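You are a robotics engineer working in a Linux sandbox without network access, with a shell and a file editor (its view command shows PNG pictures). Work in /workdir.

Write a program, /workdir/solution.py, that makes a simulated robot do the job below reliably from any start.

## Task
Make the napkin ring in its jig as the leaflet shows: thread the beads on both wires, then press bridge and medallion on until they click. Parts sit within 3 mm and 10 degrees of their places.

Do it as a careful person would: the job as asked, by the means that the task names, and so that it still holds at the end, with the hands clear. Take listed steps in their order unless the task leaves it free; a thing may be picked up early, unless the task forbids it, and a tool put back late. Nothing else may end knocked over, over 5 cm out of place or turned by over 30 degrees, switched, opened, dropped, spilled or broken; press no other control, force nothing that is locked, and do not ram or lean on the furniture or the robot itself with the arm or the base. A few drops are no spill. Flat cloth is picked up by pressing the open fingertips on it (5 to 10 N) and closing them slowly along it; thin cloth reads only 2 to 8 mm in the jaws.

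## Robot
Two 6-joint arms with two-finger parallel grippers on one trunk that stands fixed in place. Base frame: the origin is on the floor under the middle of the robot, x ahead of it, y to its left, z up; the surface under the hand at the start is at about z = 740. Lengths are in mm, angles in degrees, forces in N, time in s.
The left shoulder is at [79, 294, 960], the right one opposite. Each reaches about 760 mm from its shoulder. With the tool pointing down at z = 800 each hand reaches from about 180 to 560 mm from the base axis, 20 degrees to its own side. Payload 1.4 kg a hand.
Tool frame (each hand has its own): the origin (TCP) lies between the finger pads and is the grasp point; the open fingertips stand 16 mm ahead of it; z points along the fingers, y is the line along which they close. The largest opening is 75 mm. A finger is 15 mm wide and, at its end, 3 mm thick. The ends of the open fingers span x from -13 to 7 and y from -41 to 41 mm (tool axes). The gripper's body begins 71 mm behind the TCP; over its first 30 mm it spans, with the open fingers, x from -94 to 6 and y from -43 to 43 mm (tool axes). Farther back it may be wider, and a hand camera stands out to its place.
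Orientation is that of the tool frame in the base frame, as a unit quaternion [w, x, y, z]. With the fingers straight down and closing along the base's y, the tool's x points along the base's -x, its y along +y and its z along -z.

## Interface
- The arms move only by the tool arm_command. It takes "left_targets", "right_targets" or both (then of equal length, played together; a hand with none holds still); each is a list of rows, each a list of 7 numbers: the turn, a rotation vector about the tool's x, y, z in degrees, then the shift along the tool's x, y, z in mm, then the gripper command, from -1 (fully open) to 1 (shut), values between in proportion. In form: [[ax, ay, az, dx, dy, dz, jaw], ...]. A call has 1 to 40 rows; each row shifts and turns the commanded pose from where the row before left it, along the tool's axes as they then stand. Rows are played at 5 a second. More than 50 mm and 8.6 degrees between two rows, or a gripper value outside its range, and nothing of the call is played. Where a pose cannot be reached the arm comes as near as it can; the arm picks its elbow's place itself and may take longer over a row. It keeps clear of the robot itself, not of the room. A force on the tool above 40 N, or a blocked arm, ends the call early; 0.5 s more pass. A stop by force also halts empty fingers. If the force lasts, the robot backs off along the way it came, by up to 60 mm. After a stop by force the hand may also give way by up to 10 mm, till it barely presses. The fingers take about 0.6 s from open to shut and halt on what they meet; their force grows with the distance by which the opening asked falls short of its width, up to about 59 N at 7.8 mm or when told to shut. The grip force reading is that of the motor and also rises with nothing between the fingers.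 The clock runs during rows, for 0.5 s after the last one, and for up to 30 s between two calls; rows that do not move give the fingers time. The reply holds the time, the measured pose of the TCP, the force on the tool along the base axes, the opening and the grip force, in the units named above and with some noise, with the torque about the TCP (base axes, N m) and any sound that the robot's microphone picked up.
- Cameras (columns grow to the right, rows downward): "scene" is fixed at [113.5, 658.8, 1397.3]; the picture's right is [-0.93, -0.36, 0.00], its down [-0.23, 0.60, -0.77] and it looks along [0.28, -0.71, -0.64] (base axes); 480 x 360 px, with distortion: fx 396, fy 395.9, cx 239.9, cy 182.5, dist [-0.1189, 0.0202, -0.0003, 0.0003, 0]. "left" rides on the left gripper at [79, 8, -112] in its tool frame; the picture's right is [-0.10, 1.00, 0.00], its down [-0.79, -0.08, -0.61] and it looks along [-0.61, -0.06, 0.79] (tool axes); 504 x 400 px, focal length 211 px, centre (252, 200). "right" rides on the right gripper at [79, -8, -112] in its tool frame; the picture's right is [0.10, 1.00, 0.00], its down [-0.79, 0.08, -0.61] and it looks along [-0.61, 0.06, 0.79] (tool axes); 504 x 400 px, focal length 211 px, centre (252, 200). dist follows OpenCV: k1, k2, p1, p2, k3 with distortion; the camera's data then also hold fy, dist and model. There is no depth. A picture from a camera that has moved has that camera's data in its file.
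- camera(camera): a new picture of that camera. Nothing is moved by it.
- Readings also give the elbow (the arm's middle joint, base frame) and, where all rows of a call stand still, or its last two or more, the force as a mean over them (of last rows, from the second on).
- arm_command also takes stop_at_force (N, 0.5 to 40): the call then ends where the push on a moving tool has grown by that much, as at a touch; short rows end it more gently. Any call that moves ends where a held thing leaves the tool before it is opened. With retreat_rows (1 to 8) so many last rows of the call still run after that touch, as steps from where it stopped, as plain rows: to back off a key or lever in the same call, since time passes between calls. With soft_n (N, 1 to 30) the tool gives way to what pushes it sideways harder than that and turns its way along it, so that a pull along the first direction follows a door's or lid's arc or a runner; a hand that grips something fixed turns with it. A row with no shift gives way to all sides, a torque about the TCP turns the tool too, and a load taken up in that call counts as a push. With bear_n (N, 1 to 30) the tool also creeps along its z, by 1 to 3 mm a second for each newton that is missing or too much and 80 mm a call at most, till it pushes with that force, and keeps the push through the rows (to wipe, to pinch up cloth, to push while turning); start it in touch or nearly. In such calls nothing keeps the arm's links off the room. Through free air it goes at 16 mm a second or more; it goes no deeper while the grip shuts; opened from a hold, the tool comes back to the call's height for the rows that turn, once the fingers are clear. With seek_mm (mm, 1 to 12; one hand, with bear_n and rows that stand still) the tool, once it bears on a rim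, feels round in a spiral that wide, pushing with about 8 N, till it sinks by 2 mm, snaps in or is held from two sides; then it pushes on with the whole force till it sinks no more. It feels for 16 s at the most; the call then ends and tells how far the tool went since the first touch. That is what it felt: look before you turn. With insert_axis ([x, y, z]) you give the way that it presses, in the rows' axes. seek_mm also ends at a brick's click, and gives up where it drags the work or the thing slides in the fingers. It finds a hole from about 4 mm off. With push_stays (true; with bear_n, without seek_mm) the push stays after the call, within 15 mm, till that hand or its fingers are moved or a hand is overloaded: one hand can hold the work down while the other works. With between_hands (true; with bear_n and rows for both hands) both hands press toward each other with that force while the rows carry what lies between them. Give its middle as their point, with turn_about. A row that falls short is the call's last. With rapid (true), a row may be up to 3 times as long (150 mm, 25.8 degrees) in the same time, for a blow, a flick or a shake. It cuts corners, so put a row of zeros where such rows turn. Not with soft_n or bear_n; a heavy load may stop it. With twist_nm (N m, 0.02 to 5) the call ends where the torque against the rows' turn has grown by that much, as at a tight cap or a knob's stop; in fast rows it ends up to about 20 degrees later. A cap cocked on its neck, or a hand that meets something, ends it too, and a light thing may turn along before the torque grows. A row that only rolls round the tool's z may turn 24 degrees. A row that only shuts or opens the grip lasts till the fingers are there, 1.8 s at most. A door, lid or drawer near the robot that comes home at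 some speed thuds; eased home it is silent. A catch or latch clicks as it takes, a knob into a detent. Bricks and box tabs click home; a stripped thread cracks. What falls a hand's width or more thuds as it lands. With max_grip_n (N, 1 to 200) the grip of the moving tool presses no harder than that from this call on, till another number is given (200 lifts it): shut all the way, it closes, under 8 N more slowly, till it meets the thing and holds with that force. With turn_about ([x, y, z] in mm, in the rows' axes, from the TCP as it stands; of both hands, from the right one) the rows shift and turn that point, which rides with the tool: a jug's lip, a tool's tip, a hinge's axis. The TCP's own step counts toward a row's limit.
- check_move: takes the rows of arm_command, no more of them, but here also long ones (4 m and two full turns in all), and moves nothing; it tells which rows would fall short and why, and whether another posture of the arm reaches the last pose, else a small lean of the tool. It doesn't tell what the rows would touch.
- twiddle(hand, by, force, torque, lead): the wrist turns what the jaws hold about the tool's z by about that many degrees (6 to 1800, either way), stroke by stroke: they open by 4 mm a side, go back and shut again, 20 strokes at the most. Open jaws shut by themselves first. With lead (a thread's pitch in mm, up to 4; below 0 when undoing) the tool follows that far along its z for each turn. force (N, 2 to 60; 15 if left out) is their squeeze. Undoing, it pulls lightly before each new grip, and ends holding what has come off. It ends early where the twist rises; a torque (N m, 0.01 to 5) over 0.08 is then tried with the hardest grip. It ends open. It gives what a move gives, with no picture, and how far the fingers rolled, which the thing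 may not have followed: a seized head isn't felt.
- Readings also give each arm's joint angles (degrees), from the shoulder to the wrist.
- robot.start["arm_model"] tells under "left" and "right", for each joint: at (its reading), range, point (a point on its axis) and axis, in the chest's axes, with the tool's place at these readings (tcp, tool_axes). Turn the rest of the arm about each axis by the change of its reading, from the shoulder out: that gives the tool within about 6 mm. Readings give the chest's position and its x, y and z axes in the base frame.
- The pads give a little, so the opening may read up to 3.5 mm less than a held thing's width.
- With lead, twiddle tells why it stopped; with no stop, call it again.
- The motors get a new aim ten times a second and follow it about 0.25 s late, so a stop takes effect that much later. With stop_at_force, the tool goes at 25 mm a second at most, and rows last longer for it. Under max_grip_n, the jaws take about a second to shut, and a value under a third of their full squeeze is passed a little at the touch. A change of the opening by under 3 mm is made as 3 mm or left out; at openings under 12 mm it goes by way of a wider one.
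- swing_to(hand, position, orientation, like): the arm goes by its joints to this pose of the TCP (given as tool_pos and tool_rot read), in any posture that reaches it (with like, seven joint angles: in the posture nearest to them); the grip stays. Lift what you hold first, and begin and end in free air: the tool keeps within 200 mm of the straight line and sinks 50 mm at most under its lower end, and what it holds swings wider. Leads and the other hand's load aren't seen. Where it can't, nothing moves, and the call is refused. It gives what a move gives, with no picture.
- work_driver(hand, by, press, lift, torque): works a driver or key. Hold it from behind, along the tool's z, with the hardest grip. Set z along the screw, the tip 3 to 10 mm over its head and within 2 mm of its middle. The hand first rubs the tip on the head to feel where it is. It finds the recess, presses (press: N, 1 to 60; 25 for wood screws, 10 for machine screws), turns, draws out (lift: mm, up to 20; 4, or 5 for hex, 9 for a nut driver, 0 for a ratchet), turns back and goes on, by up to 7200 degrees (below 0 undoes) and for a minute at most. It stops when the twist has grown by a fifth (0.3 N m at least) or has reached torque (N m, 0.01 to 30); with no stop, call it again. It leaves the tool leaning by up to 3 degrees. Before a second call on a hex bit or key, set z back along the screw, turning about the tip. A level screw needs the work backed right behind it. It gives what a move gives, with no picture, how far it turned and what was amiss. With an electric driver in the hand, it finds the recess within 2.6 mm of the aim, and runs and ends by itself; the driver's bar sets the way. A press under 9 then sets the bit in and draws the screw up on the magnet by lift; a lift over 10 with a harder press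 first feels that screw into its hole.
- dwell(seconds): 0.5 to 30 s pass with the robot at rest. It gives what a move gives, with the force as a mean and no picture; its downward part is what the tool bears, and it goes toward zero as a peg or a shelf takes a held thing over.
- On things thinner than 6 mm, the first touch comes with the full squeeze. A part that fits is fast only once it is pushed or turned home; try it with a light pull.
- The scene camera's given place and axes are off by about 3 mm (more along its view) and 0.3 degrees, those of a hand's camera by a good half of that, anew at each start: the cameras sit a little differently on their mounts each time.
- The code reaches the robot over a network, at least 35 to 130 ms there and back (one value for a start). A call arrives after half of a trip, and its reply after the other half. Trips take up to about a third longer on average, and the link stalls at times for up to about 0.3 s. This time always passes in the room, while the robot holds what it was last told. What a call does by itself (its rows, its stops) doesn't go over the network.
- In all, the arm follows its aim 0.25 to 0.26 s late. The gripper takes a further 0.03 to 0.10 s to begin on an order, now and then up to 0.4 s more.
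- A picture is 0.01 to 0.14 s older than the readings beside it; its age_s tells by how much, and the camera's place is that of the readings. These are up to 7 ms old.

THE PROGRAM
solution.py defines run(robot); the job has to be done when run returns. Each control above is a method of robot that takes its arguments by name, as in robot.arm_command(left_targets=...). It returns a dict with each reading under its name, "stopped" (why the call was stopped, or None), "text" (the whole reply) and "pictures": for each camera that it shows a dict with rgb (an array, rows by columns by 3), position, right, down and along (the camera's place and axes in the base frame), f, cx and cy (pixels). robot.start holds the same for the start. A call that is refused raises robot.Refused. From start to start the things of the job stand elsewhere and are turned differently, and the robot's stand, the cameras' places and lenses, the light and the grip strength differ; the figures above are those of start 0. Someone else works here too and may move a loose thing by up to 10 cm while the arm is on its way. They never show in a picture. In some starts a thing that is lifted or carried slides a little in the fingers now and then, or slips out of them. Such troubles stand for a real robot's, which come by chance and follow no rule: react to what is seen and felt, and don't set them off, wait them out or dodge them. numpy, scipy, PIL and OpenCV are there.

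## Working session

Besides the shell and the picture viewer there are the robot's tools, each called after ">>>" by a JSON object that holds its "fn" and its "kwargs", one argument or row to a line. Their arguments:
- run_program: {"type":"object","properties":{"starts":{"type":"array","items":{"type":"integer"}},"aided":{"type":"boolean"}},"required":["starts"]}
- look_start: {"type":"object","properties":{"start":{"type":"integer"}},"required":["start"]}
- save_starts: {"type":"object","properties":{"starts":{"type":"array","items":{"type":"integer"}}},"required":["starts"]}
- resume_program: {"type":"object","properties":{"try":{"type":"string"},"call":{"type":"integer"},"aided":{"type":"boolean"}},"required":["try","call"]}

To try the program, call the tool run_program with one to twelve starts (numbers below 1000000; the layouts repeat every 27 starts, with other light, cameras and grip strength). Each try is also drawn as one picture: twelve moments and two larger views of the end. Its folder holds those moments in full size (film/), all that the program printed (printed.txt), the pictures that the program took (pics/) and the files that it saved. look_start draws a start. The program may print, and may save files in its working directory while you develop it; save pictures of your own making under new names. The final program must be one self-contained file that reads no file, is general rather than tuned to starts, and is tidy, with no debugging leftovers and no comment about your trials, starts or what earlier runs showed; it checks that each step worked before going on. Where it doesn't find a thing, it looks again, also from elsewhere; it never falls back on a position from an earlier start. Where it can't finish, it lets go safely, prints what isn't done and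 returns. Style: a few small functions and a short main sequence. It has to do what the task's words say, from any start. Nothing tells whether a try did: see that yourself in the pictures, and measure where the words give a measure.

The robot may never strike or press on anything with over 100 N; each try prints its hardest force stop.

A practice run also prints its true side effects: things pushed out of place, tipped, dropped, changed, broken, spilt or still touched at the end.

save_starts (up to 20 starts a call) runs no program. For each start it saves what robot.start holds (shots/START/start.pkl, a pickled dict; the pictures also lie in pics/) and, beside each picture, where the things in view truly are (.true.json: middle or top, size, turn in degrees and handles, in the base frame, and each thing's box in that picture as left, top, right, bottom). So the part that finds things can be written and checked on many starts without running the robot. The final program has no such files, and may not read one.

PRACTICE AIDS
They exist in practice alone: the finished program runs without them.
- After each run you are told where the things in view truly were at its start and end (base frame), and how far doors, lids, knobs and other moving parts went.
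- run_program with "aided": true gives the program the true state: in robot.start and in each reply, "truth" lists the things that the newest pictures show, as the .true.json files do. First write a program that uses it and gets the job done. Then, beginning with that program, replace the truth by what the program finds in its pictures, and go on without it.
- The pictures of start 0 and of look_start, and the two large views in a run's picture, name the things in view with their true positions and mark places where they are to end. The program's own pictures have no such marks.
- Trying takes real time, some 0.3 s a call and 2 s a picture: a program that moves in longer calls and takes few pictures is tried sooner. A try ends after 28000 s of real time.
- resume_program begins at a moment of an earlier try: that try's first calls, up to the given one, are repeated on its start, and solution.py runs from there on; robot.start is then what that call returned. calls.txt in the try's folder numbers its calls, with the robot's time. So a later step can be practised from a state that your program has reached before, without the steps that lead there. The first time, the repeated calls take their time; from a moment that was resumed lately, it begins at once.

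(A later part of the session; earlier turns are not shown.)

>>> {"fn": "run_program", "kwargs": {
  "starts": [5400,5401,5402,5403,5404,5406,5407,5410,5413,5414,5423,5426]
}}

```text
start 5400: the program ran to its end; ended at 708 s after 523 calls; force stops 0; side effects: none; picture: runs/029_start5400/film.png
truly, at the start (base frame, mm): white bead middle [303.0, -92.0, 747.0], turned 109.0 degrees; white bead middle [548.0, -5.0, 747.0], turned 83.0 degrees; blue bead middle [286.0, 16.0, 747.0], turned 41.0 degrees; blue bead middle [300.0, 113.0, 747.0], turned -138.0 degrees; white bead middle [340.0, 193.0, 748.0], turned -85.0 degrees; white bead middle [587.0, -19.0, 747.0], turned 163.0 degrees; gold bead middle [344.0, 75.0, 745.0], turned 123.0 degrees; gold bead middle [339.0, 34.0, 745.0], turned 68.0 degrees; brass bridge middle [411.0, -13.0, 746.0], turned 130.0 degrees; jar medallion middle [510.0, -100.0, 756.0], turned -90.0 degrees; green bead middle [427.0, 176.0, 757.0], turned 180.0 degrees; green bead middle [523.0, 224.0, 757.0], turned 180.0 degrees; brass ring frame middle [475.0, 50.0, 785.0], turned -90.0 degrees; small roof middle [570.0, 403.0, 762.0], turned -95.0 degrees; leaflet middle [755.0, 97.0, 873.0], turned -77.0 degrees; drip pan middle [548.0, -315.0, 758.0], turned 180.0 degrees
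truly, at the end (base frame, mm): white bead middle [475.0, 20.0, 793.0], turned 107.0 degrees; white bead middle [475.0, 79.0, 765.0], turned 84.0 degrees; blue bead middle [475.0, 79.0, 779.0], turned 71.0 degrees; blue bead middle [475.0, 19.0, 779.0], turned -136.0 degrees; white bead middle [475.0, 79.0, 793.0], turned -85.0 degrees; white bead middle [475.0, 19.0, 765.0], turned 173.0 degrees; gold bead middle [475.0, 79.0, 805.0], turned 132.0 degrees; gold bead middle [474.0, 20.0, 805.0], turned 75.0 degrees; brass bridge middle [475.0, 50.0, 820.0], turned 90.0 degrees; jar medallion middle [475.0, 50.0, 828.0], turned -90.0 degrees; green bead middle [427.0, 176.0, 757.0], turned 180.0 degrees; green bead middle [523.0, 224.0, 757.0], turned 180.0 degrees; drip pan middle [548.0, -315.0, 758.0], turned 180.0 degrees; drip pan middle [548.0, -400.0, 758.0], turned 180.0 degrees; small roof middle [570.0, 403.0, 762.0], turned -95.0 degrees; candle cup middle [632.0, -315.0, 770.0], turned 180.0 degrees
The napkin ring is finished.

start 5401: the program ran to its end; ended at 652 s after 489 calls; force stops 0; side effects: none; picture: runs/029_start5401/film.png
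truly, at the start (base frame, mm): white bead middle [572.0, -111.0, 757.0], turned -135.0 degrees; white bead middle [586.0, 157.0, 757.0], turned -117.0 degrees; blue bead middle [516.0, -99.0, 757.0], turned 65.0 degrees; blue bead middle [445.0, 34.0, 747.0], turned 141.0 degrees; white bead middle [430.0, 81.0, 747.0], turned -119.0 degrees; white bead middle [600.0, 106.0, 747.0], turned 70.0 degrees; gold bead middle [349.0, -94.0, 745.0], turned -163.0 degrees; gold bead middle [608.0, -97.0, 755.0], turned 108.0 degrees; brass bridge middle [425.0, 136.0, 746.0], turned -176.0 degrees; jar medallion middle [351.0, -35.0, 746.0], turned -167.0 degrees; green bead middle [477.0, 176.0, 757.0], turned 180.0 degrees; brass ring frame middle [525.0, 50.0, 785.0], turned -90.0 degrees; drip pan middle [598.0, -315.0, 758.0], turned 180.0 degrees; green bead middle [573.0, 224.0, 757.0], turned 180.0 degrees; drip pan middle [598.0, -400.0, 758.0], turned 180.0 degrees; candle cup middle [682.0, -315.0, 770.0], turned 180.0 degrees
truly, at the end (base frame, mm): white bead middle [526.0, 19.0, 793.0], turned -95.0 degrees; white bead middle [525.0, 20.0, 765.0], turned -135.0 degrees; blue bead middle [525.0, 20.0, 779.0], turned 85.0 degrees; blue bead middle [525.0, 79.0, 779.0], turned 144.0 degrees; white bead middle [525.0, 79.0, 765.0], turned -119.0 degrees; white bead middle [525.0, 79.0, 793.0], turned 82.0 degrees; gold bead middle [525.0, 19.0, 805.0], turned -163.0 degrees; gold bead middle [525.0, 79.0, 805.0], turned 127.0 degrees; brass bridge middle [525.0, 50.0, 820.0], turned 90.0 degrees; jar medallion middle [525.0, 50.0, 828.0], turned -90.0 degrees; green bead middle [477.0, 176.0, 757.0], turned 180.0 degrees; green bead middle [573.0, 224.0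, 757.0], turned 180.0 degrees; drip pan middle [598.0, -315.0, 758.0], turned 180.0 degrees; drip pan middle [598.0, -400.0, 758.0], turned 180.0 degrees; small roof middle [620.0, 403.0, 762.0], turned -95.0 degrees; drip pan middle [598.0, -485.0, 758.0], turned 180.0 degrees
The napkin ring is finished.

start 5402: the program ran to its end; ended at 735 s after 536 calls; force stops 0; side effects: none; picture: runs/029_start5402/film.png
truly, at the start (base frame, mm): white bead middle [334.0, 25.0, 747.0], turned 91.0 degrees; white bead middle [348.0, -40.0, 747.0], turned 116.0 degrees; blue bead middle [626.0, -114.0, 747.0], turned -81.0 degrees; blue bead middle [405.0, -126.0, 747.0], turned -38.0 degrees; white bead middle [481.0, 25.0, 747.0], turned 91.0 degrees; white bead middle [442.0, -12.0, 747.0], turned -170.0 degrees; gold bead middle [419.0, 32.0, 747.0], turned -120.0 degrees; gold bead middle [358.0, -97.0, 745.0], turned 142.0 degrees; brass bridge middle [623.0, -62.0, 746.0], turned 27.0 degrees; jar medallion middle [535.0, -189.0, 756.0], turned 104.0 degrees; green bead middle [477.0, 76.0, 757.0], turned 180.0 degrees; brass ring frame middle [525.0, -50.0, 785.0], turned -90.0 degrees; green bead middle [573.0, 124.0, 757.0], turned 180.0 degrees; small roof middle [620.0, 303.0, 762.0], turned -95.0 degrees
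truly, at the end (base frame, mm): white bead middle [525.0, -79.0, 793.0], turned 99.0 degrees; white bead middle [525.0, -20.0, 793.0], turned 98.0 degrees; blue bead middle [525.0, -80.0, 779.0], turned -73.0 degrees; blue bead middle [525.0, -20.0, 779.0], turned -47.0 degrees; white bead middle [525.0, -80.0, 765.0], turned 118.0 degrees; white bead middle [525.0, -20.0, 765.0], turned -170.0 degrees; gold bead middle [524.0, -20.0, 805.0], turned 0.0 degrees; gold bead middle [525.0, -80.0, 805.0], turned 143.0 degrees; brass bridge middle [525.0, -50.0, 820.0], turned 90.0 degrees; jar medallion middle [525.0, -50.0, 828.0], turned -90.0 degrees; green bead middle [477.0, 76.0, 757.0], turned 180.0 degrees; drip pan middle [598.0, -415.0, 758.0], turned 180.0 degrees; small roof middle [620.0, 303.0, 762.0], turned -95.0 degrees; green bead middle [573.0, 124.0, 757.0], turned 180.0 degrees; drip pan middle [598.0, -500.0, 758.0], turned 180.0 degrees; brass ring frame middle [525.0, -50.0, 785.0], turned -90.0 degrees
The napkin ring is finished.

start 5403: the program ran to its end; ended at 735 s after 548 calls; force stops 0; side effects: none; picture: runs/029_start5403/film.png
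truly, at the start (base frame, mm): white bead middle [482.0, 257.0, 757.0], turned 92.0 degrees; white bead middle [608.0, 130.0, 747.0], turned 32.0 degrees; blue bead middle [532.0, 189.0, 748.0], turned -167.0 degrees; blue bead middle [330.0, -4.0, 747.0], turned 146.0 degrees; white bead middle [324.0, 186.0, 747.0], turned -37.0 degrees; white bead middle [550.0, 124.0, 747.0], turned -48.0 degrees; gold bead middle [374.0, 177.0, 745.0], turned -71.0 degrees; gold bead middle [404.0, 64.0, 745.0], turned 143.0 degrees; brass bridge middle [324.0, 69.0, 746.0], turned 48.0 degrees; jar medallion middle [564.0, -89.0, 755.0], turned -56.0 degrees; green bead middle [427.0, 226.0, 757.0], turned -180.0 degrees; green bead middle [523.0, 274.0, 757.0], turned -180.0 degrees; drip pan middle [548.0, -350.0, 758.0], turned -180.0 degrees; drip pan middle [548.0, -435.0, 758.0], turned -180.0 degrees; drip pan middle [548.0, -265.0, 758.0], turned -180.0 degrees; small roof middle [570.0, 453.0, 762.0], turned -95.0 degrees
truly, at the end (base frame, mm): white bead middle [475.0, 71.0, 793.0], turned -7.0 degrees; white bead middle [475.0, 70.0, 765.0], turned 22.0 degrees; blue bead middle [475.0, 130.0, 779.0], turned -48.0 degrees; blue bead middle [475.0, 71.0, 779.0], turned 170.0 degrees; white bead middle [475.0, 130.0, 793.0], turned -46.0 degrees; white bead middle [475.0, 130.0, 765.0], turned -51.0 degrees; gold bead middle [475.0, 130.0, 805.0], turned -52.0 degrees; gold bead middle [475.0, 70.0, 805.0], turned 172.0 degrees; brass bridge middle [475.0, 100.0, 820.0], turned 90.0 degrees; jar medallion middle [475.0, 100.0, 828.0], turned -89.0 degrees; green bead middle [427.0, 226.0, 757.0], turned -180.0 degrees; green bead middle [523.0, 274.0, 757.0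], turned -180.0 degrees; drip pan middle [548.0, -350.0, 758.0], turned -180.0 degrees; drip pan middle [548.0, -265.0, 758.0], turned -180.0 degrees; drip pan middle [548.0, -435.0, 758.0], turned -180.0 degrees; brass ring frame middle [475.0, 100.0, 785.0], turned -90.0 degrees
The napkin ring is finished.

start 5404: the program ran to its end; ended at 653 s after 481 calls; force stops 0; side effects: none; picture: runs/029_start5404/film.png
truly, at the start (base frame, mm): white bead middle [613.0, 201.0, 747.0], turned 23.0 degrees; white bead middle [570.0, 43.0, 747.0], turned -123.0 degrees; blue bead middle [564.0, 286.0, 757.0], turned 71.0 degrees; blue bead middle [520.0, 63.0, 747.0], turned -72.0 degrees; white bead middle [563.0, 236.0, 757.0], turned -174.0 degrees; white bead middle [472.0, -55.0, 757.0], turned -33.0 degrees; gold bead middle [487.0, 230.0, 755.0], turned -3.0 degrees; gold bead middle [584.0, 133.0, 745.0], turned 54.0 degrees; brass bridge middle [348.0, 187.0, 746.0], turned 101.0 degrees; jar medallion middle [343.0, 95.0, 746.0], turned -91.0 degrees; green bead middle [427.0, 226.0, 757.0], turned 180.0 degrees; drip pan middle [548.0, -350.0, 758.0], turned 180.0 degrees; drip pan middle [548.0, -435.0, 758.0], turned 180.0 degrees; drip pan middle [548.0, -265.0, 758.0], turned 180.0 degrees; green bead middle [523.0, 274.0, 757.0], turned 180.0 degrees; brass ring frame middle [475.0, 100.0, 785.0], turned -90.0 degrees
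truly, at the end (base frame, mm): white bead middle [475.0, 70.0, 793.0], turned -5.0 degrees; white bead middle [475.0, 129.0, 765.0], turned -124.0 degrees; blue bead middle [475.0, 129.0, 779.0], turned 111.0 degrees; blue bead middle [475.0, 70.0, 779.0], turned -100.0 degrees; white bead middle [475.0, 70.0, 765.0], turned -161.0 degrees; white bead middle [475.0, 130.0, 793.0], turned -21.0 degrees; gold bead middle [475.0, 69.0, 805.0], turned -52.0 degrees; gold bead middle [475.0, 130.0, 805.0], turned 50.0 degrees; brass bridge middle [475.0, 100.0, 820.0], turned 90.0 degrees; jar medallion middle [475.0, 100.0, 828.0], turned -90.0 degrees; green bead middle [427.0, 226.0, 757.0], turned 180.0 degrees; green bead middle [523.0, 274.0, 757.0], turned 180.0 degrees; drip pan middle [548.0, -350.0, 758.0], turned 180.0 degrees; drip pan middle [548.0, -265.0, 758.0], turned 180.0 degrees; drip pan middle [548.0, -435.0, 758.0], turned 180.0 degrees; brass ring frame middle [475.0, 100.0, 785.0], turned -90.0 degrees
The napkin ring is finished.

start 5406: the program ran to its end; ended at 607 s after 449 calls; force stops 0; side effects: none; picture: runs/029_start5406/film.png
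truly, at the start (base frame, mm): white bead middle [460.0, 22.0, 747.0], turned -144.0 degrees; white bead middle [379.0, 46.0, 747.0], turned 47.0 degrees; blue bead middle [376.0, 95.0, 747.0], turned 23.0 degrees; blue bead middle [348.0, 266.0, 747.0], turned 168.0 degrees; white bead middle [326.0, 170.0, 747.0], turned -19.0 degrees; white bead middle [487.0, 165.0, 747.0], turned -173.0 degrees; gold bead middle [412.0, 177.0, 745.0], turned 73.0 degrees; gold bead middle [441.0, 88.0, 745.0], turned -18.0 degrees; brass bridge middle [624.0, 166.0, 746.0], turned -140.0 degrees; jar medallion middle [540.0, -23.0, 756.0], turned -11.0 degrees; green bead middle [477.0, 226.0, 757.0], turned 180.0 degrees; brass ring frame middle [525.0, 100.0, 785.0], turned -90.0 degrees; green bead middle [573.0, 274.0, 757.0], turned 180.0 degrees; drip pan middle [598.0, -435.0, 758.0], turned 180.0 degrees; drip pan middle [598.0, -350.0, 758.0], turned 180.0 degrees; drip pan middle [598.0, -265.0, 758.0], turned 180.0 degrees
truly, at the end (base frame, mm): white bead middle [524.0, 70.0, 765.0], turned -96.0 degrees; white bead middle [525.0, 130.0, 765.0], turned 66.0 degrees; blue bead middle [525.0, 130.0, 779.0], turned 36.0 degrees; blue bead middle [525.0, 70.0, 779.0], turned 146.0 degrees; white bead middle [525.0, 70.0, 793.0], turned -19.0 degrees; white bead middle [525.0, 130.0, 793.0], turned -153.0 degrees; gold bead middle [525.0, 129.0, 805.0], turned 102.0 degrees; gold bead middle [525.0, 70.0, 805.0], turned -16.0 degrees; brass bridge middle [525.0, 100.0, 820.0], turned 90.0 degrees; jar medallion middle [525.0, 100.0, 828.0], turned -90.0 degrees; green bead middle [477.0, 226.0, 757.0], turned 180.0 degrees; green bead middle [573.0, 274.0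, 757.0], turned 180.0 degrees; drip pan middle [598.0, -350.0, 758.0], turned 180.0 degrees; drip pan middle [598.0, -265.0, 758.0], turned 180.0 degrees; drip pan middle [598.0, -435.0, 758.0], turned 180.0 degrees; brass ring frame middle [525.0, 100.0, 785.0], turned -90.0 degrees
The napkin ring is finished.

start 5407: the program ran to its end; ended at 635 s after 471 calls; force stops 0; side effects: none; picture: runs/029_start5407/film.png
truly, at the start (base frame, mm): white bead middle [374.0, 44.0, 747.0], turned 40.0 degrees; white bead middle [565.0, 78.0, 747.0], turned -9.0 degrees; blue bead middle [562.0, 160.0, 747.0], turned -175.0 degrees; blue bead middle [410.0, 98.0, 747.0], turned -44.0 degrees; white bead middle [296.0, 98.0, 747.0], turned -178.0 degrees; white bead middle [335.0, 70.0, 747.0], turned 149.0 degrees; gold bead middle [351.0, 175.0, 745.0], turned -105.0 degrees; gold bead middle [343.0, 114.0, 745.0], turned -179.0 degrees; brass bridge middle [612.0, -49.0, 746.0], turned -98.0 degrees; jar medallion middle [495.0, -39.0, 756.0], turned -18.0 degrees; green bead middle [427.0, 226.0, 757.0], turned 180.0 degrees; green bead middle [523.0, 274.0, 757.0], turned 180.0 degrees; brass ring frame middle [475.0, 100.0, 785.0], turned -90.0 degrees; small roof middle [570.0, 453.0, 762.0], turned -95.0 degrees; drip pan middle [548.0, -265.0, 758.0], turned 180.0 degrees
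truly, at the end (base frame, mm): white bead middle [475.0, 70.0, 765.0], turned 48.0 degrees; white bead middle [475.0, 129.0, 765.0], turned 8.0 degrees; blue bead middle [475.0, 70.0, 779.0], turned 172.0 degrees; blue bead middle [475.0, 129.0, 779.0], turned 27.0 degrees; white bead middle [476.0, 70.0, 793.0], turned -167.0 degrees; white bead middle [475.0, 130.0, 793.0], turned 170.0 degrees; gold bead middle [475.0, 70.0, 805.0], turned -116.0 degrees; gold bead middle [475.0, 130.0, 805.0], turned -169.0 degrees; brass bridge middle [475.0, 100.0, 820.0], turned 90.0 degrees; jar medallion middle [475.0, 100.0, 828.0], turned -90.0 degrees; green bead middle [427.0, 226.0, 757.0], turned 180.0 degrees; green bead middle [523.0, 274.0, 757.0], turned 180.0 degrees; drip pan middle [548.0, -350.0, 758.0], turned 180.0 degrees; drip pan middle [548.0, -265.0, 758.0], turned 180.0 degrees; drip pan middle [548.0, -435.0, 758.0], turned 180.0 degrees; brass ring frame middle [475.0, 100.0, 785.0], turned -90.0 degrees
The napkin ring is finished.

start 5410: the program ran to its end; ended at 616 s after 494 calls; force stops 0; side effects: none; picture: runs/029_start5410/film.png
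truly, at the start (base frame, mm): white bead middle [596.0, 123.0, 747.0], turned 64.0 degrees; white bead middle [347.0, -104.0, 747.0], turned -155.0 degrees; blue bead middle [363.0, -3.0, 747.0], turned -158.0 degrees; blue bead middle [409.0, 62.0, 747.0], turned 172.0 degrees; white bead middle [353.0, -65.0, 747.0], turned 166.0 degrees; white bead middle [555.0, -4.0, 747.0], turned 178.0 degrees; gold bead middle [369.0, 49.0, 745.0], turned 158.0 degrees; gold bead middle [611.0, 39.0, 745.0], turned -93.0 degrees; brass bridge middle [548.0, 65.0, 746.0], turned 31.0 degrees; jar medallion middle [582.0, -119.0, 747.0], turned -166.0 degrees; green bead middle [427.0, 176.0, 757.0], turned 180.0 degrees; brass ring frame middle [475.0, 50.0, 785.0], turned -90.0 degrees; green bead middle [523.0, 224.0, 757.0], turned 180.0 degrees; drip pan middle [548.0, -315.0, 758.0], turned 180.0 degrees; candle cup middle [632.0, -315.0, 770.0], turned 180.0 degrees; drip pan middle [548.0, -400.0, 758.0], turned 180.0 degrees
truly, at the end (base frame, mm): white bead middle [475.0, 79.0, 765.0], turned 52.0 degrees; white bead middle [475.0, 19.0, 793.0], turned -162.0 degrees; blue bead middle [475.0, 79.0, 779.0], turned -143.0 degrees; blue bead middle [475.0, 20.0, 779.0], turned -180.0 degrees; white bead middle [475.0, 79.0, 793.0], turned -176.0 degrees; white bead middle [475.0, 20.0, 765.0], turned 161.0 degrees; gold bead middle [475.0, 20.0, 805.0], turned 171.0 degrees; gold bead middle [475.0, 79.0, 805.0], turned -61.0 degrees; brass bridge middle [475.0, 50.0, 820.0], turned 90.0 degrees; jar medallion middle [475.0, 50.0, 828.0], turned -89.0 degrees; green bead middle [427.0, 176.0, 757.0], turned 180.0 degrees; green bead middle [523.0, 224.0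, 757.0], turned 180.0 degrees; drip pan middle [548.0, -315.0, 758.0], turned 180.0 degrees; drip pan middle [548.0, -400.0, 758.0], turned 180.0 degrees; small roof middle [570.0, 403.0, 762.0], turned -95.0 degrees; drip pan middle [548.0, -485.0, 758.0], turned 180.0 degrees
The napkin ring is finished.

start 5413: the program ran to its end; ended at 661 s after 517 calls; force stops 0; side effects: none; picture: runs/029_start5413/film.png
truly, at the start (base frame, mm): white bead middle [397.0, 38.0, 747.0], turned -63.0 degrees; white bead middle [411.0, -32.0, 747.0], turned -134.0 degrees; blue bead middle [489.0, -217.0, 757.0], turned 96.0 degrees; blue bead middle [336.0, -75.0, 747.0], turned -142.0 degrees; white bead middle [543.0, -85.0, 747.0], turned -81.0 degrees; white bead middle [591.0, -102.0, 747.0], turned -87.0 degrees; gold bead middle [468.0, -169.0, 755.0], turned -100.0 degrees; gold bead middle [535.0, -135.0, 747.0], turned 139.0 degrees; brass bridge middle [356.0, -235.0, 748.0], turned 77.0 degrees; jar medallion middle [306.0, 63.0, 746.0], turned -96.0 degrees; green bead middle [427.0, 76.0, 757.0], turned 180.0 degrees; brass ring frame middle [475.0, -50.0, 785.0], turned -90.0 degrees; green bead middle [523.0, 124.0, 757.0], turned 180.0 degrees; drip pan middle [548.0, -415.0, 758.0], turned 180.0 degrees; drip pan middle [548.0, -500.0, 758.0], turned 180.0 degrees; candle cup middle [632.0, -415.0, 770.0], turned 180.0 degrees
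truly, at the end (base frame, mm): white bead middle [475.0, -79.0, 793.0], turned -4.0 degrees; white bead middle [475.0, -21.0, 793.0], turned -125.0 degrees; blue bead middle [475.0, -79.0, 779.0], turned 110.0 degrees; blue bead middle [475.0, -21.0, 779.0], turned -152.0 degrees; white bead middle [475.0, -20.0, 765.0], turned -74.0 degrees; white bead middle [475.0, -80.0, 765.0], turned -83.0 degrees; gold bead middle [474.0, -20.0, 805.0], turned -80.0 degrees; gold bead middle [475.0, -79.0, 805.0], turned 38.0 degrees; brass bridge middle [475.0, -50.0, 820.0], turned 90.0 degrees; jar medallion middle [475.0, -50.0, 828.0], turned -90.0 degrees; drip pan middle [548.0, -415.0, 758.0], turned 180.0 degrees; small roof middle [570.0, 303.0, 762.0], turned -95.0 degrees; green bead middle [427.0, 76.0, 757.0], turned 180.0 degrees; drip pan middle [548.0, -500.0, 758.0], turned 180.0 degrees; green bead middle [523.0, 124.0, 757.0], turned 180.0 degrees; large roof middle [590.0, 475.0, 767.0], turned -86.0 degrees
The napkin ring is finished.

start 5414: the program ran to its end; ended at 622 s after 505 calls; force stops 0; side effects: none; picture: runs/029_start5414/film.png
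truly, at the start (base frame, mm): white bead middle [513.0, -26.0, 747.0], turned -113.0 degrees; white bead middle [322.0, 226.0, 747.0], turned 7.0 degrees; blue bead middle [539.0, 83.0, 747.0], turned 14.0 degrees; blue bead middle [308.0, 121.0, 747.0], turned 42.0 degrees; white bead middle [600.0, 101.0, 747.0], turned -49.0 degrees; white bead middle [554.0, 44.0, 747.0], turned 36.0 degrees; gold bead middle [349.0, 143.0, 745.0], turned -98.0 degrees; gold bead middle [424.0, 71.0, 745.0], turned 10.0 degrees; brass bridge middle [374.0, -81.0, 746.0], turned 69.0 degrees; jar medallion middle [332.0, 40.0, 746.0], turned -45.0 degrees; green bead middle [427.0, 176.0, 757.0], turned 180.0 degrees; green bead middle [523.0, 224.0, 757.0], turned 180.0 degrees; brass ring frame middle [475.0, 50.0, 785.0], turned -90.0 degrees; small roof middle [570.0, 403.0, 762.0], turned -95.0 degrees; leaflet middle [730.0, 89.0, 873.0], turned -90.0 degrees; drip pan middle [548.0, -315.0, 758.0], turned 180.0 degrees
truly, at the end (base frame, mm): white bead middle [476.0, 20.0, 765.0], turned -162.0 degrees; white bead middle [476.0, 20.0, 793.0], turned -27.0 degrees; blue bead middle [476.0, 20.0, 779.0], turned -25.0 degrees; blue bead middle [475.0, 79.0, 779.0], turned 39.0 degrees; white bead middle [475.0, 80.0, 793.0], turned -55.0 degrees; white bead middle [475.0, 79.0, 765.0], turned 39.0 degrees; gold bead middle [475.0, 79.0, 805.0], turned -8.0 degrees; gold bead middle [476.0, 20.0, 805.0], turned -18.0 degrees; brass bridge middle [475.0, 50.0, 820.0], turned 90.0 degrees; jar medallion middle [475.0, 50.0, 828.0], turned -89.0 degrees; green bead middle [427.0, 176.0, 757.0], turned 180.0 degrees; green bead middle [523.0, 224.0, 757.0], turned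 180.0 degrees; drip pan middle [548.0, -315.0, 758.0], turned 180.0 degrees; drip pan middle [548.0, -400.0, 758.0], turned 180.0 degrees; small roof middle [570.0, 403.0, 762.0], turned -95.0 degrees; drip pan middle [548.0, -485.0, 758.0], turned 180.0 degrees
The napkin ring is finished.

start 5423: the program ran to its end; ended at 693 s after 528 calls; force stops 0; side effects: none; picture: runs/029_start5423/film.png
truly, at the start (base frame, mm): white bead middle [598.0, -35.0, 747.0], turned 53.0 degrees; white bead middle [313.0, 9.0, 747.0], turned -106.0 degrees; blue bead middle [501.0, -129.0, 747.0], turned -122.0 degrees; blue bead middle [542.0, -123.0, 747.0], turned 115.0 degrees; white bead middle [529.0, -11.0, 747.0], turned 61.0 degrees; white bead middle [385.0, -12.0, 747.0], turned 175.0 degrees; gold bead middle [383.0, -70.0, 745.0], turned 83.0 degrees; gold bead middle [603.0, -152.0, 745.0], turned -41.0 degrees; brass bridge middle [343.0, 91.0, 746.0], turned -93.0 degrees; jar medallion middle [296.0, -124.0, 746.0], turned 82.0 degrees; green bead middle [427.0, 76.0, 757.0], turned 180.0 degrees; brass ring frame middle [475.0, -50.0, 785.0], turned -90.0 degrees; green bead middle [523.0, 124.0, 757.0], turned 180.0 degrees; drip pan middle [548.0, -415.0, 758.0], turned 180.0 degrees; small roof middle [570.0, 303.0, 762.0], turned -95.0 degrees; candle cup middle [632.0, -415.0, 770.0], turned 180.0 degrees
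truly, at the end (base frame, mm): white bead middle [476.0, -20.0, 765.0], turned 62.0 degrees; white bead middle [475.0, -80.0, 793.0], turned -13.0 degrees; blue bead middle [476.0, -20.0, 779.0], turned -172.0 degrees; blue bead middle [475.0, -80.0, 779.0], turned 126.0 degrees; white bead middle [475.0, -79.0, 765.0], turned 51.0 degrees; white bead middle [476.0, -20.0, 793.0], turned 175.0 degrees; gold bead middle [475.0, -80.0, 805.0], turned 73.0 degrees; gold bead middle [475.0, -20.0, 805.0], turned -27.0 degrees; brass bridge middle [475.0, -50.0, 820.0], turned 90.0 degrees; jar medallion middle [475.0, -50.0, 828.0], turned -91.0 degrees; drip pan middle [548.0, -415.0, 758.0], turned 180.0 degrees; small roof middle [570.0, 303.0, 762.0], turned -95.0 degrees; green bead middle [427.0, 76.0, 757.0], turned 180.0 degrees; drip pan middle [548.0, -500.0, 758.0], turned 180.0 degrees; green bead middle [523.0, 124.0, 757.0], turned 180.0 degrees; large roof middle [590.0, 475.0, 767.0], turned -86.0 degrees
The napkin ring is finished.

start 5426: the program ran to its end; ended at 686 s after 535 calls; force stops 0; side effects: none; picture: runs/029_start5426/film.png
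truly, at the start (base frame, mm): white bead middle [477.0, 70.0, 747.0], turned 22.0 degrees; white bead middle [391.0, 74.0, 747.0], turned -27.0 degrees; blue bead middle [343.0, 11.0, 747.0], turned 130.0 degrees; blue bead middle [415.0, -34.0, 747.0], turned -61.0 degrees; white bead middle [579.0, -88.0, 747.0], turned 152.0 degrees; white bead middle [301.0, 4.0, 747.0], turned -95.0 degrees; gold bead middle [532.0, -109.0, 755.0], turned 88.0 degrees; gold bead middle [405.0, 18.0, 745.0], turned -3.0 degrees; brass bridge middle [400.0, -176.0, 756.0], turned -70.0 degrees; jar medallion middle [576.0, -7.0, 746.0], turned -44.0 degrees; green bead middle [427.0, 126.0, 757.0], turned -180.0 degrees; brass ring frame middle [475.0, 0.0, 785.0], turned -90.0 degrees; green bead middle [523.0, 174.0, 757.0], turned -180.0 degrees; drip pan middle [548.0, -365.0, 758.0], turned -180.0 degrees; candle cup middle [632.0, -365.0, 770.0], turned -180.0 degrees; drip pan middle [548.0, -450.0, 758.0], turned -180.0 degrees
truly, at the end (base frame, mm): white bead middle [475.0, -30.0, 793.0], turned 72.0 degrees; white bead middle [475.0, 30.0, 765.0], turned -26.0 degrees; blue bead middle [475.0, 31.0, 779.0], turned 119.0 degrees; blue bead middle [475.0, -29.0, 779.0], turned -71.0 degrees; white bead middle [475.0, -30.0, 765.0], turned 162.0 degrees; white bead middle [475.0, 31.0, 793.0], turned -115.0 degrees; gold bead middle [475.0, 30.0, 805.0], turned 109.0 degrees; gold bead middle [475.0, -30.0, 805.0], turned -39.0 degrees; brass bridge middle [475.0, 0.0, 820.0], turned 90.0 degrees; jar medallion middle [475.0, 0.0, 828.0], turned -90.0 degrees; green bead middle [427.0, 126.0, 757.0], turned -180.0 degrees; drip pan middle [548.0, -365.0, 758.0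], turned -180.0 degrees; drip pan middle [548.0, -450.0, 758.0], turned -180.0 degrees; green bead middle [523.0, 174.0, 757.0], turned -180.0 degrees; small roof middle [570.0, 353.0, 762.0], turned -95.0 degrees; drip pan middle [548.0, -535.0, 758.0], turned -180.0 degrees
Mishap: the white bead is no longer where it was.
The napkin ring is finished.
```

```bash
cd /workdir && cp solution.py dev/solution_029.py; grep -ciE "thud|left the tool" runs/029*/calls.txt | tr '\n' ' '; head -3 runs/029_start5400/calls.txt; ls runs/029_start5400 runs/029_start5400/film
```

```text
runs/029_start5400/calls.txt:0 runs/029_start5401/calls.txt:0 runs/029_start5402/calls.txt:0 runs/029_start5403/calls.txt:0 runs/029_start5404/calls.txt:0 runs/029_start5406/calls.txt:0 runs/029_start5407/calls.txt:0 runs/029_start5410/calls.txt:0 runs/029_start5413/calls.txt:0 runs/029_start5414/calls.txt:0 runs/029_start5423/calls.txt:0 runs/029_start5426/calls.txt:0 1 2.3 s arm_command
2 5.4 s arm_command
3 8.3 s arm_command
runs/029_start5400:
calls.txt
film
film.png
pics
printed.txt
solution.py

runs/029_start5400/film:
00_0s.png
01_23s.png
02_61s.png
03_85s.png
04_125s.png
05_162s.png
06_231s.png
07_290s.png
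08_402s.png
09_498s.png
10_648s.png
11_708s.png
```

View /workdir/runs/029_start5414/film.png

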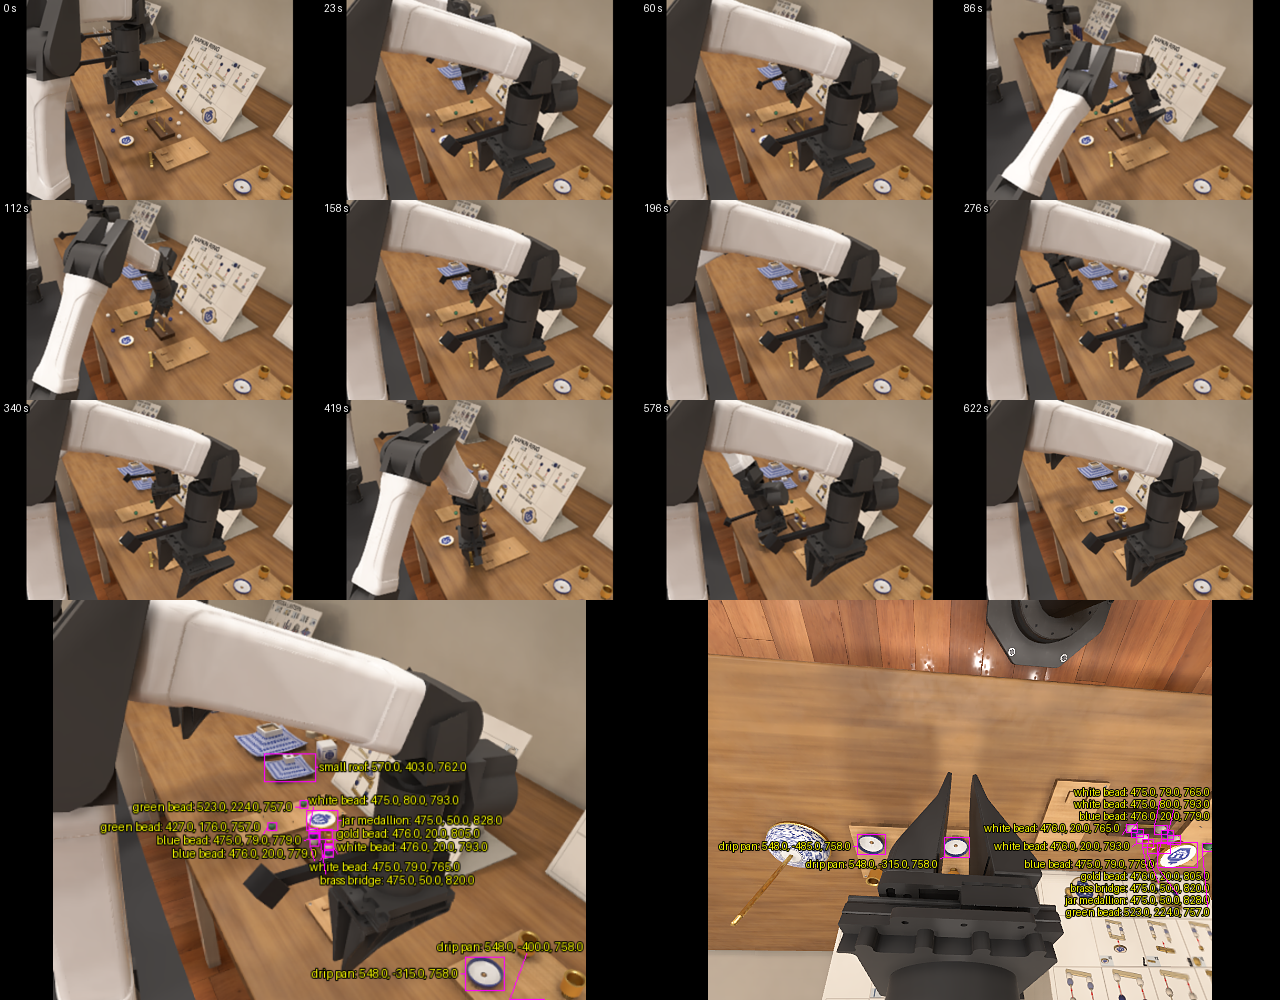

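>>> {"fn": "run_program", "kwargs": {
  "starts": [5405,5408,5409,5411,5412]
}}

```text
start 5405: the program ran to its end; ended at 718 s after 577 calls; force stops 0; side effects: none; picture: runs/030_start5405/film.png
truly, at the start (base frame, mm): white bead middle [289.0, -151.0, 747.0], turned -87.0 degrees; white bead middle [548.0, -44.0, 747.0], turned -135.0 degrees; blue bead middle [588.0, -15.0, 747.0], turned 1.0 degrees; blue bead middle [397.0, -1.0, 747.0], turned -165.0 degrees; white bead middle [390.0, -175.0, 757.0], turned -79.0 degrees; white bead middle [432.0, -99.0, 747.0], turned 65.0 degrees; gold bead middle [607.0, 53.0, 745.0], turned -171.0 degrees; gold bead middle [349.0, -48.0, 745.0], turned 60.0 degrees; brass bridge middle [286.0, 81.0, 746.0], turned -109.0 degrees; jar medallion middle [491.0, -196.0, 756.0], turned 161.0 degrees; green bead middle [427.0, 76.0, 757.0], turned 180.0 degrees; green bead middle [523.0, 124.0, 757.0], turned 180.0 degrees; brass ring frame middle [475.0, -50.0, 785.0], turned -90.0 degrees; small roof middle [570.0, 303.0, 762.0], turned -95.0 degrees
truly, at the end (base frame, mm): white bead middle [475.0, -20.0, 793.0], turned -85.0 degrees; white bead middle [474.0, -20.0, 765.0], turned -136.0 degrees; blue bead middle [475.0, -79.0, 779.0], turned -22.0 degrees; blue bead middle [475.0, -20.0, 779.0], turned -165.0 degrees; white bead middle [475.0, -80.0, 793.0], turned -38.0 degrees; white bead middle [475.0, -79.0, 765.0], turned -2.0 degrees; gold bead middle [475.0, -20.0, 805.0], turned 160.0 degrees; gold bead middle [475.0, -80.0, 805.0], turned 53.0 degrees; brass bridge middle [475.0, -50.0, 820.0], turned 90.0 degrees; jar medallion middle [475.0, -50.0, 828.0],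 turned -89.0 degrees; drip pan middle [548.0, -415.0, 758.0], turned 180.0 degrees; small roof middle [570.0, 303.0, 762.0], turned -95.0 degrees; green bead middle [427.0, 76.0, 757.0], turned 180.0 degrees; drip pan middle [548.0, -500.0, 758.0], turned 180.0 degrees; green bead middle [523.0, 124.0, 757.0], turned 180.0 degrees; large roof middle [590.0, 475.0, 767.0], turned -86.0 degrees
Mishap: the white bead is no longer where it was.
The napkin ring is finished.

start 5408: the program ran to its end; ended at 584 s after 447 calls; force stops 0; side effects: none; picture: runs/030_start5408/film.png
truly, at the start (base frame, mm): white bead middle [580.0, 123.0, 747.0], turned -161.0 degrees; white bead middle [385.0, 104.0, 747.0], turned -126.0 degrees; blue bead middle [596.0, 82.0, 747.0], turned 134.0 degrees; blue bead middle [383.0, 25.0, 747.0], turned -87.0 degrees; white bead middle [314.0, -50.0, 747.0], turned -138.0 degrees; white bead middle [544.0, 71.0, 747.0], turned -172.0 degrees; gold bead middle [319.0, 148.0, 745.0], turned 4.0 degrees; gold bead middle [405.0, 65.0, 745.0], turned 102.0 degrees; brass bridge middle [589.0, -154.0, 746.0], turned 58.0 degrees; jar medallion middle [457.0, -90.0, 756.0], turned -80.0 degrees; green bead middle [427.0, 176.0, 757.0], turned -180.0 degrees; brass ring frame middle [475.0, 50.0, 785.0], turned -90.0 degrees; green bead middle [523.0, 224.0, 757.0], turned -180.0 degrees; small roof middle [570.0, 403.0, 762.0], turned -95.0 degrees; drip pan middle [548.0, -315.0, 758.0], turned -180.0 degrees
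truly, at the end (base frame, mm): white bead middle [475.0, 21.0, 765.0], turned -172.0 degrees; white bead middle [475.0, 21.0, 793.0], turned -127.0 degrees; blue bead middle [475.0, 21.0, 779.0], turned 127.0 degrees; blue bead middle [475.0, 80.0, 779.0], turned -78.0 degrees; white bead middle [475.0, 80.0, 793.0], turned -119.0 degrees; white bead middle [475.0, 80.0, 765.0], turned 174.0 degrees; gold bead middle [476.0, 21.0, 805.0], turned 3.0 degrees; gold bead middle [475.0, 80.0, 805.0], turned 153.0 degrees; brass bridge middle [475.0, 50.0, 820.0], turned -90.0 degrees; jar medallion middle [475.0, 50.0, 828.0], turned -90.0 degrees; green bead middle [427.0, 176.0, 757.0], turned -180.0 degrees; drip pan middle [548.0, -315.0, 758.0], turned -180.0 degrees; green bead middle [523.0, 224.0, 757.0], turned -180.0 degrees; drip pan middle [548.0, -400.0, 758.0], turned -180.0 degrees; small roof middle [570.0, 403.0, 762.0], turned -95.0 degrees; drip pan middle [548.0, -485.0, 758.0], turned -180.0 degrees
The napkin ring is finished.

start 5409: the program ran to its end; ended at 683 s after 497 calls; force stops 0; side effects: none; picture: runs/030_start5409/film.png
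truly, at the start (base frame, mm): white bead middle [383.0, -27.0, 747.0], turned 105.0 degrees; white bead middle [416.0, -98.0, 747.0], turned -124.0 degrees; blue bead middle [362.0, -68.0, 747.0], turned 119.0 degrees; blue bead middle [552.0, 86.0, 757.0], turned 144.0 degrees; white bead middle [585.0, -80.0, 747.0], turned 147.0 degrees; white bead middle [290.0, 113.0, 747.0], turned 154.0 degrees; gold bead middle [545.0, -54.0, 745.0], turned -89.0 degrees; gold bead middle [562.0, 128.0, 755.0], turned -76.0 degrees; brass bridge middle [561.0, 6.0, 746.0], turned -125.0 degrees; jar medallion middle [315.0, -136.0, 746.0], turned -110.0 degrees; green bead middle [427.0, 76.0, 757.0], turned 180.0 degrees; brass ring frame middle [475.0, -50.0, 785.0], turned -90.0 degrees; green bead middle [523.0, 124.0, 757.0], turned 180.0 degrees; small roof middle [570.0, 303.0, 762.0], turned -95.0 degrees
truly, at the end (base frame, mm): white bead middle [475.0, -20.0, 765.0], turned 116.0 degrees; white bead middle [475.0, -21.0, 793.0], turned -122.0 degrees; blue bead middle [476.0, -20.0, 779.0], turned 106.0 degrees; blue bead middle [475.0, -80.0, 779.0], turned 128.0 degrees; white bead middle [475.0, -80.0, 765.0], turned 132.0 degrees; white bead middle [475.0, -80.0, 793.0], turned 125.0 degrees; gold bead middle [475.0, -80.0, 805.0], turned -109.0 degrees; gold bead middle [475.0, -21.0, 805.0], turned -97.0 degrees; brass bridge middle [475.0, -50.0, 820.0], turned 90.0 degrees; jar medallion middle [475.0, -50.0, 828.0], turned -89.0 degrees; drip pan middle [548.0, -415.0, 758.0], turned 180.0 degrees; small roof middle [570.0, 303.0, 762.0], turned -95.0 degrees; green bead middle [427.0, 76.0, 757.0], turned 180.0 degrees; drip pan middle [548.0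, -500.0, 758.0], turned 180.0 degrees; green bead middle [523.0, 124.0, 757.0], turned 180.0 degrees; large roof middle [590.0, 475.0, 767.0], turned -86.0 degrees
The napkin ring is finished.

start 5411: the program ran to its end; ended at 646 s after 502 calls; force stops 0; side effects: none; picture: runs/030_start5411/film.png
truly, at the start (base frame, mm): white bead middle [583.0, 17.0, 747.0], turned -178.0 degrees; white bead middle [404.0, -11.0, 747.0], turned 119.0 degrees; blue bead middle [605.0, 60.0, 747.0], turned 50.0 degrees; blue bead middle [558.0, -63.0, 747.0], turned 20.0 degrees; white bead middle [406.0, 70.0, 747.0], turned 78.0 degrees; white bead middle [312.0, 124.0, 747.0], turned 175.0 degrees; gold bead middle [349.0, 23.0, 745.0], turned -72.0 degrees; gold bead middle [386.0, 28.0, 745.0], turned -174.0 degrees; brass bridge middle [494.0, -122.0, 756.0], turned 64.0 degrees; jar medallion middle [317.0, -49.0, 746.0], turned 139.0 degrees; green bead middle [427.0, 126.0, 757.0], turned 180.0 degrees; brass ring frame middle [475.0, 0.0, 785.0], turned -90.0 degrees; green bead middle [523.0, 174.0, 757.0], turned 180.0 degrees; drip pan middle [548.0, -365.0, 758.0], turned 180.0 degrees; small roof middle [570.0, 353.0, 762.0], turned -95.0 degrees
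truly, at the end (base frame, mm): white bead middle [476.0, -30.0, 765.0], turned 159.0 degrees; white bead middle [475.0, 30.0, 793.0], turned 128.0 degrees; blue bead middle [475.0, -30.0, 779.0], turned 38.0 degrees; blue bead middle [475.0, 30.0, 779.0], turned 28.0 degrees; white bead middle [475.0, 30.0, 765.0], turned 82.0 degrees; white bead middle [475.0, -30.0, 793.0], turned 173.0 degrees; gold bead middle [476.0, 30.0, 805.0], turned -52.0 degrees; gold bead middle [475.0, -30.0, 805.0], turned -161.0 degrees; brass bridge middle [475.0, 0.0, 820.0], turned 90.0 degrees; jar medallion middle [475.0, 0.0, 828.0], turned -89.0 degrees; green bead middle [427.0, 126.0, 757.0], turned 180.0 degrees; drip pan middle [548.0, -365.0, 758.0], turned 180.0 degrees; green bead middle [523.0, 174.0, 757.0], turned 180.0 degrees; small roof middle [570.0, 353.0, 762.0], turned -95.0 degrees; drip pan middle [548.0, -450.0, 758.0], turned 180.0 degrees; drip pan middle [548.0, -535.0, 758.0], turned 180.0 degrees
The napkin ring is finished.

start 5412: the program ran to its end; ended at 699 s after 579 calls; force stops 0; side effects: none; picture: runs/030_start5412/film.png
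truly, at the start (base frame, mm): white bead middle [635.0, 177.0, 757.0], turned 95.0 degrees; white bead middle [667.0, 108.0, 747.0], turned 122.0 degrees; blue bead middle [398.0, 31.0, 747.0], turned 99.0 degrees; blue bead middle [567.0, 217.0, 757.0], turned -107.0 degrees; white bead middle [465.0, -119.0, 747.0], turned -30.0 degrees; white bead middle [637.0, 49.0, 747.0], turned -29.0 degrees; gold bead middle [504.0, 112.0, 745.0], turned -32.0 degrees; gold bead middle [455.0, 76.0, 745.0], turned -86.0 degrees; brass bridge middle [409.0, 126.0, 746.0], turned -18.0 degrees; jar medallion middle [466.0, -5.0, 746.0], turned -70.0 degrees; green bead middle [527.0, 176.0, 757.0], turned 180.0 degrees; brass ring frame middle [575.0, 50.0, 785.0], turned -90.0 degrees; green bead middle [623.0, 224.0, 757.0], turned 180.0 degrees; drip pan middle [648.0, -315.0, 758.0], turned 180.0 degrees
truly, at the end (base frame, mm): white bead middle [575.0, 20.0, 793.0], turned 54.0 degrees; white bead middle [575.0, 20.0, 765.0], turned 92.0 degrees; blue bead middle [574.0, 80.0, 779.0], turned 119.0 degrees; blue bead middle [575.0, 20.0, 779.0], turned -166.0 degrees; white bead middle [575.0, 79.0, 793.0], turned -29.0 degrees; white bead middle [574.0, 80.0, 765.0], turned -18.0 degrees; gold bead middle [575.0, 20.0, 805.0], turned -43.0 degrees; gold bead middle [574.0, 79.0, 805.0], turned -78.0 degrees; brass bridge middle [575.0, 50.0, 820.0], turned 90.0 degrees; jar medallion middle [575.0, 50.0, 828.0], turned -90.0 degrees; green bead middle [527.0, 176.0, 757.0], turned 180.0 degrees; green bead middle [623.0, 224.0, 757.0], turned 180.0 degrees; drip pan middle [648.0, -315.0, 758.0], turned 180.0 degrees; drip pan middle [648.0, -400.0, 758.0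], turned 180.0 degrees; small roof middle [670.0, 403.0, 762.0], turned -95.0 degrees; drip pan middle [648.0, -485.0, 758.0], turned 180.0 degrees
The napkin ring is finished.
```

```bash
cd /workdir && cmp solution.py dev/solution_029.py && echo same
```

```text
same
```

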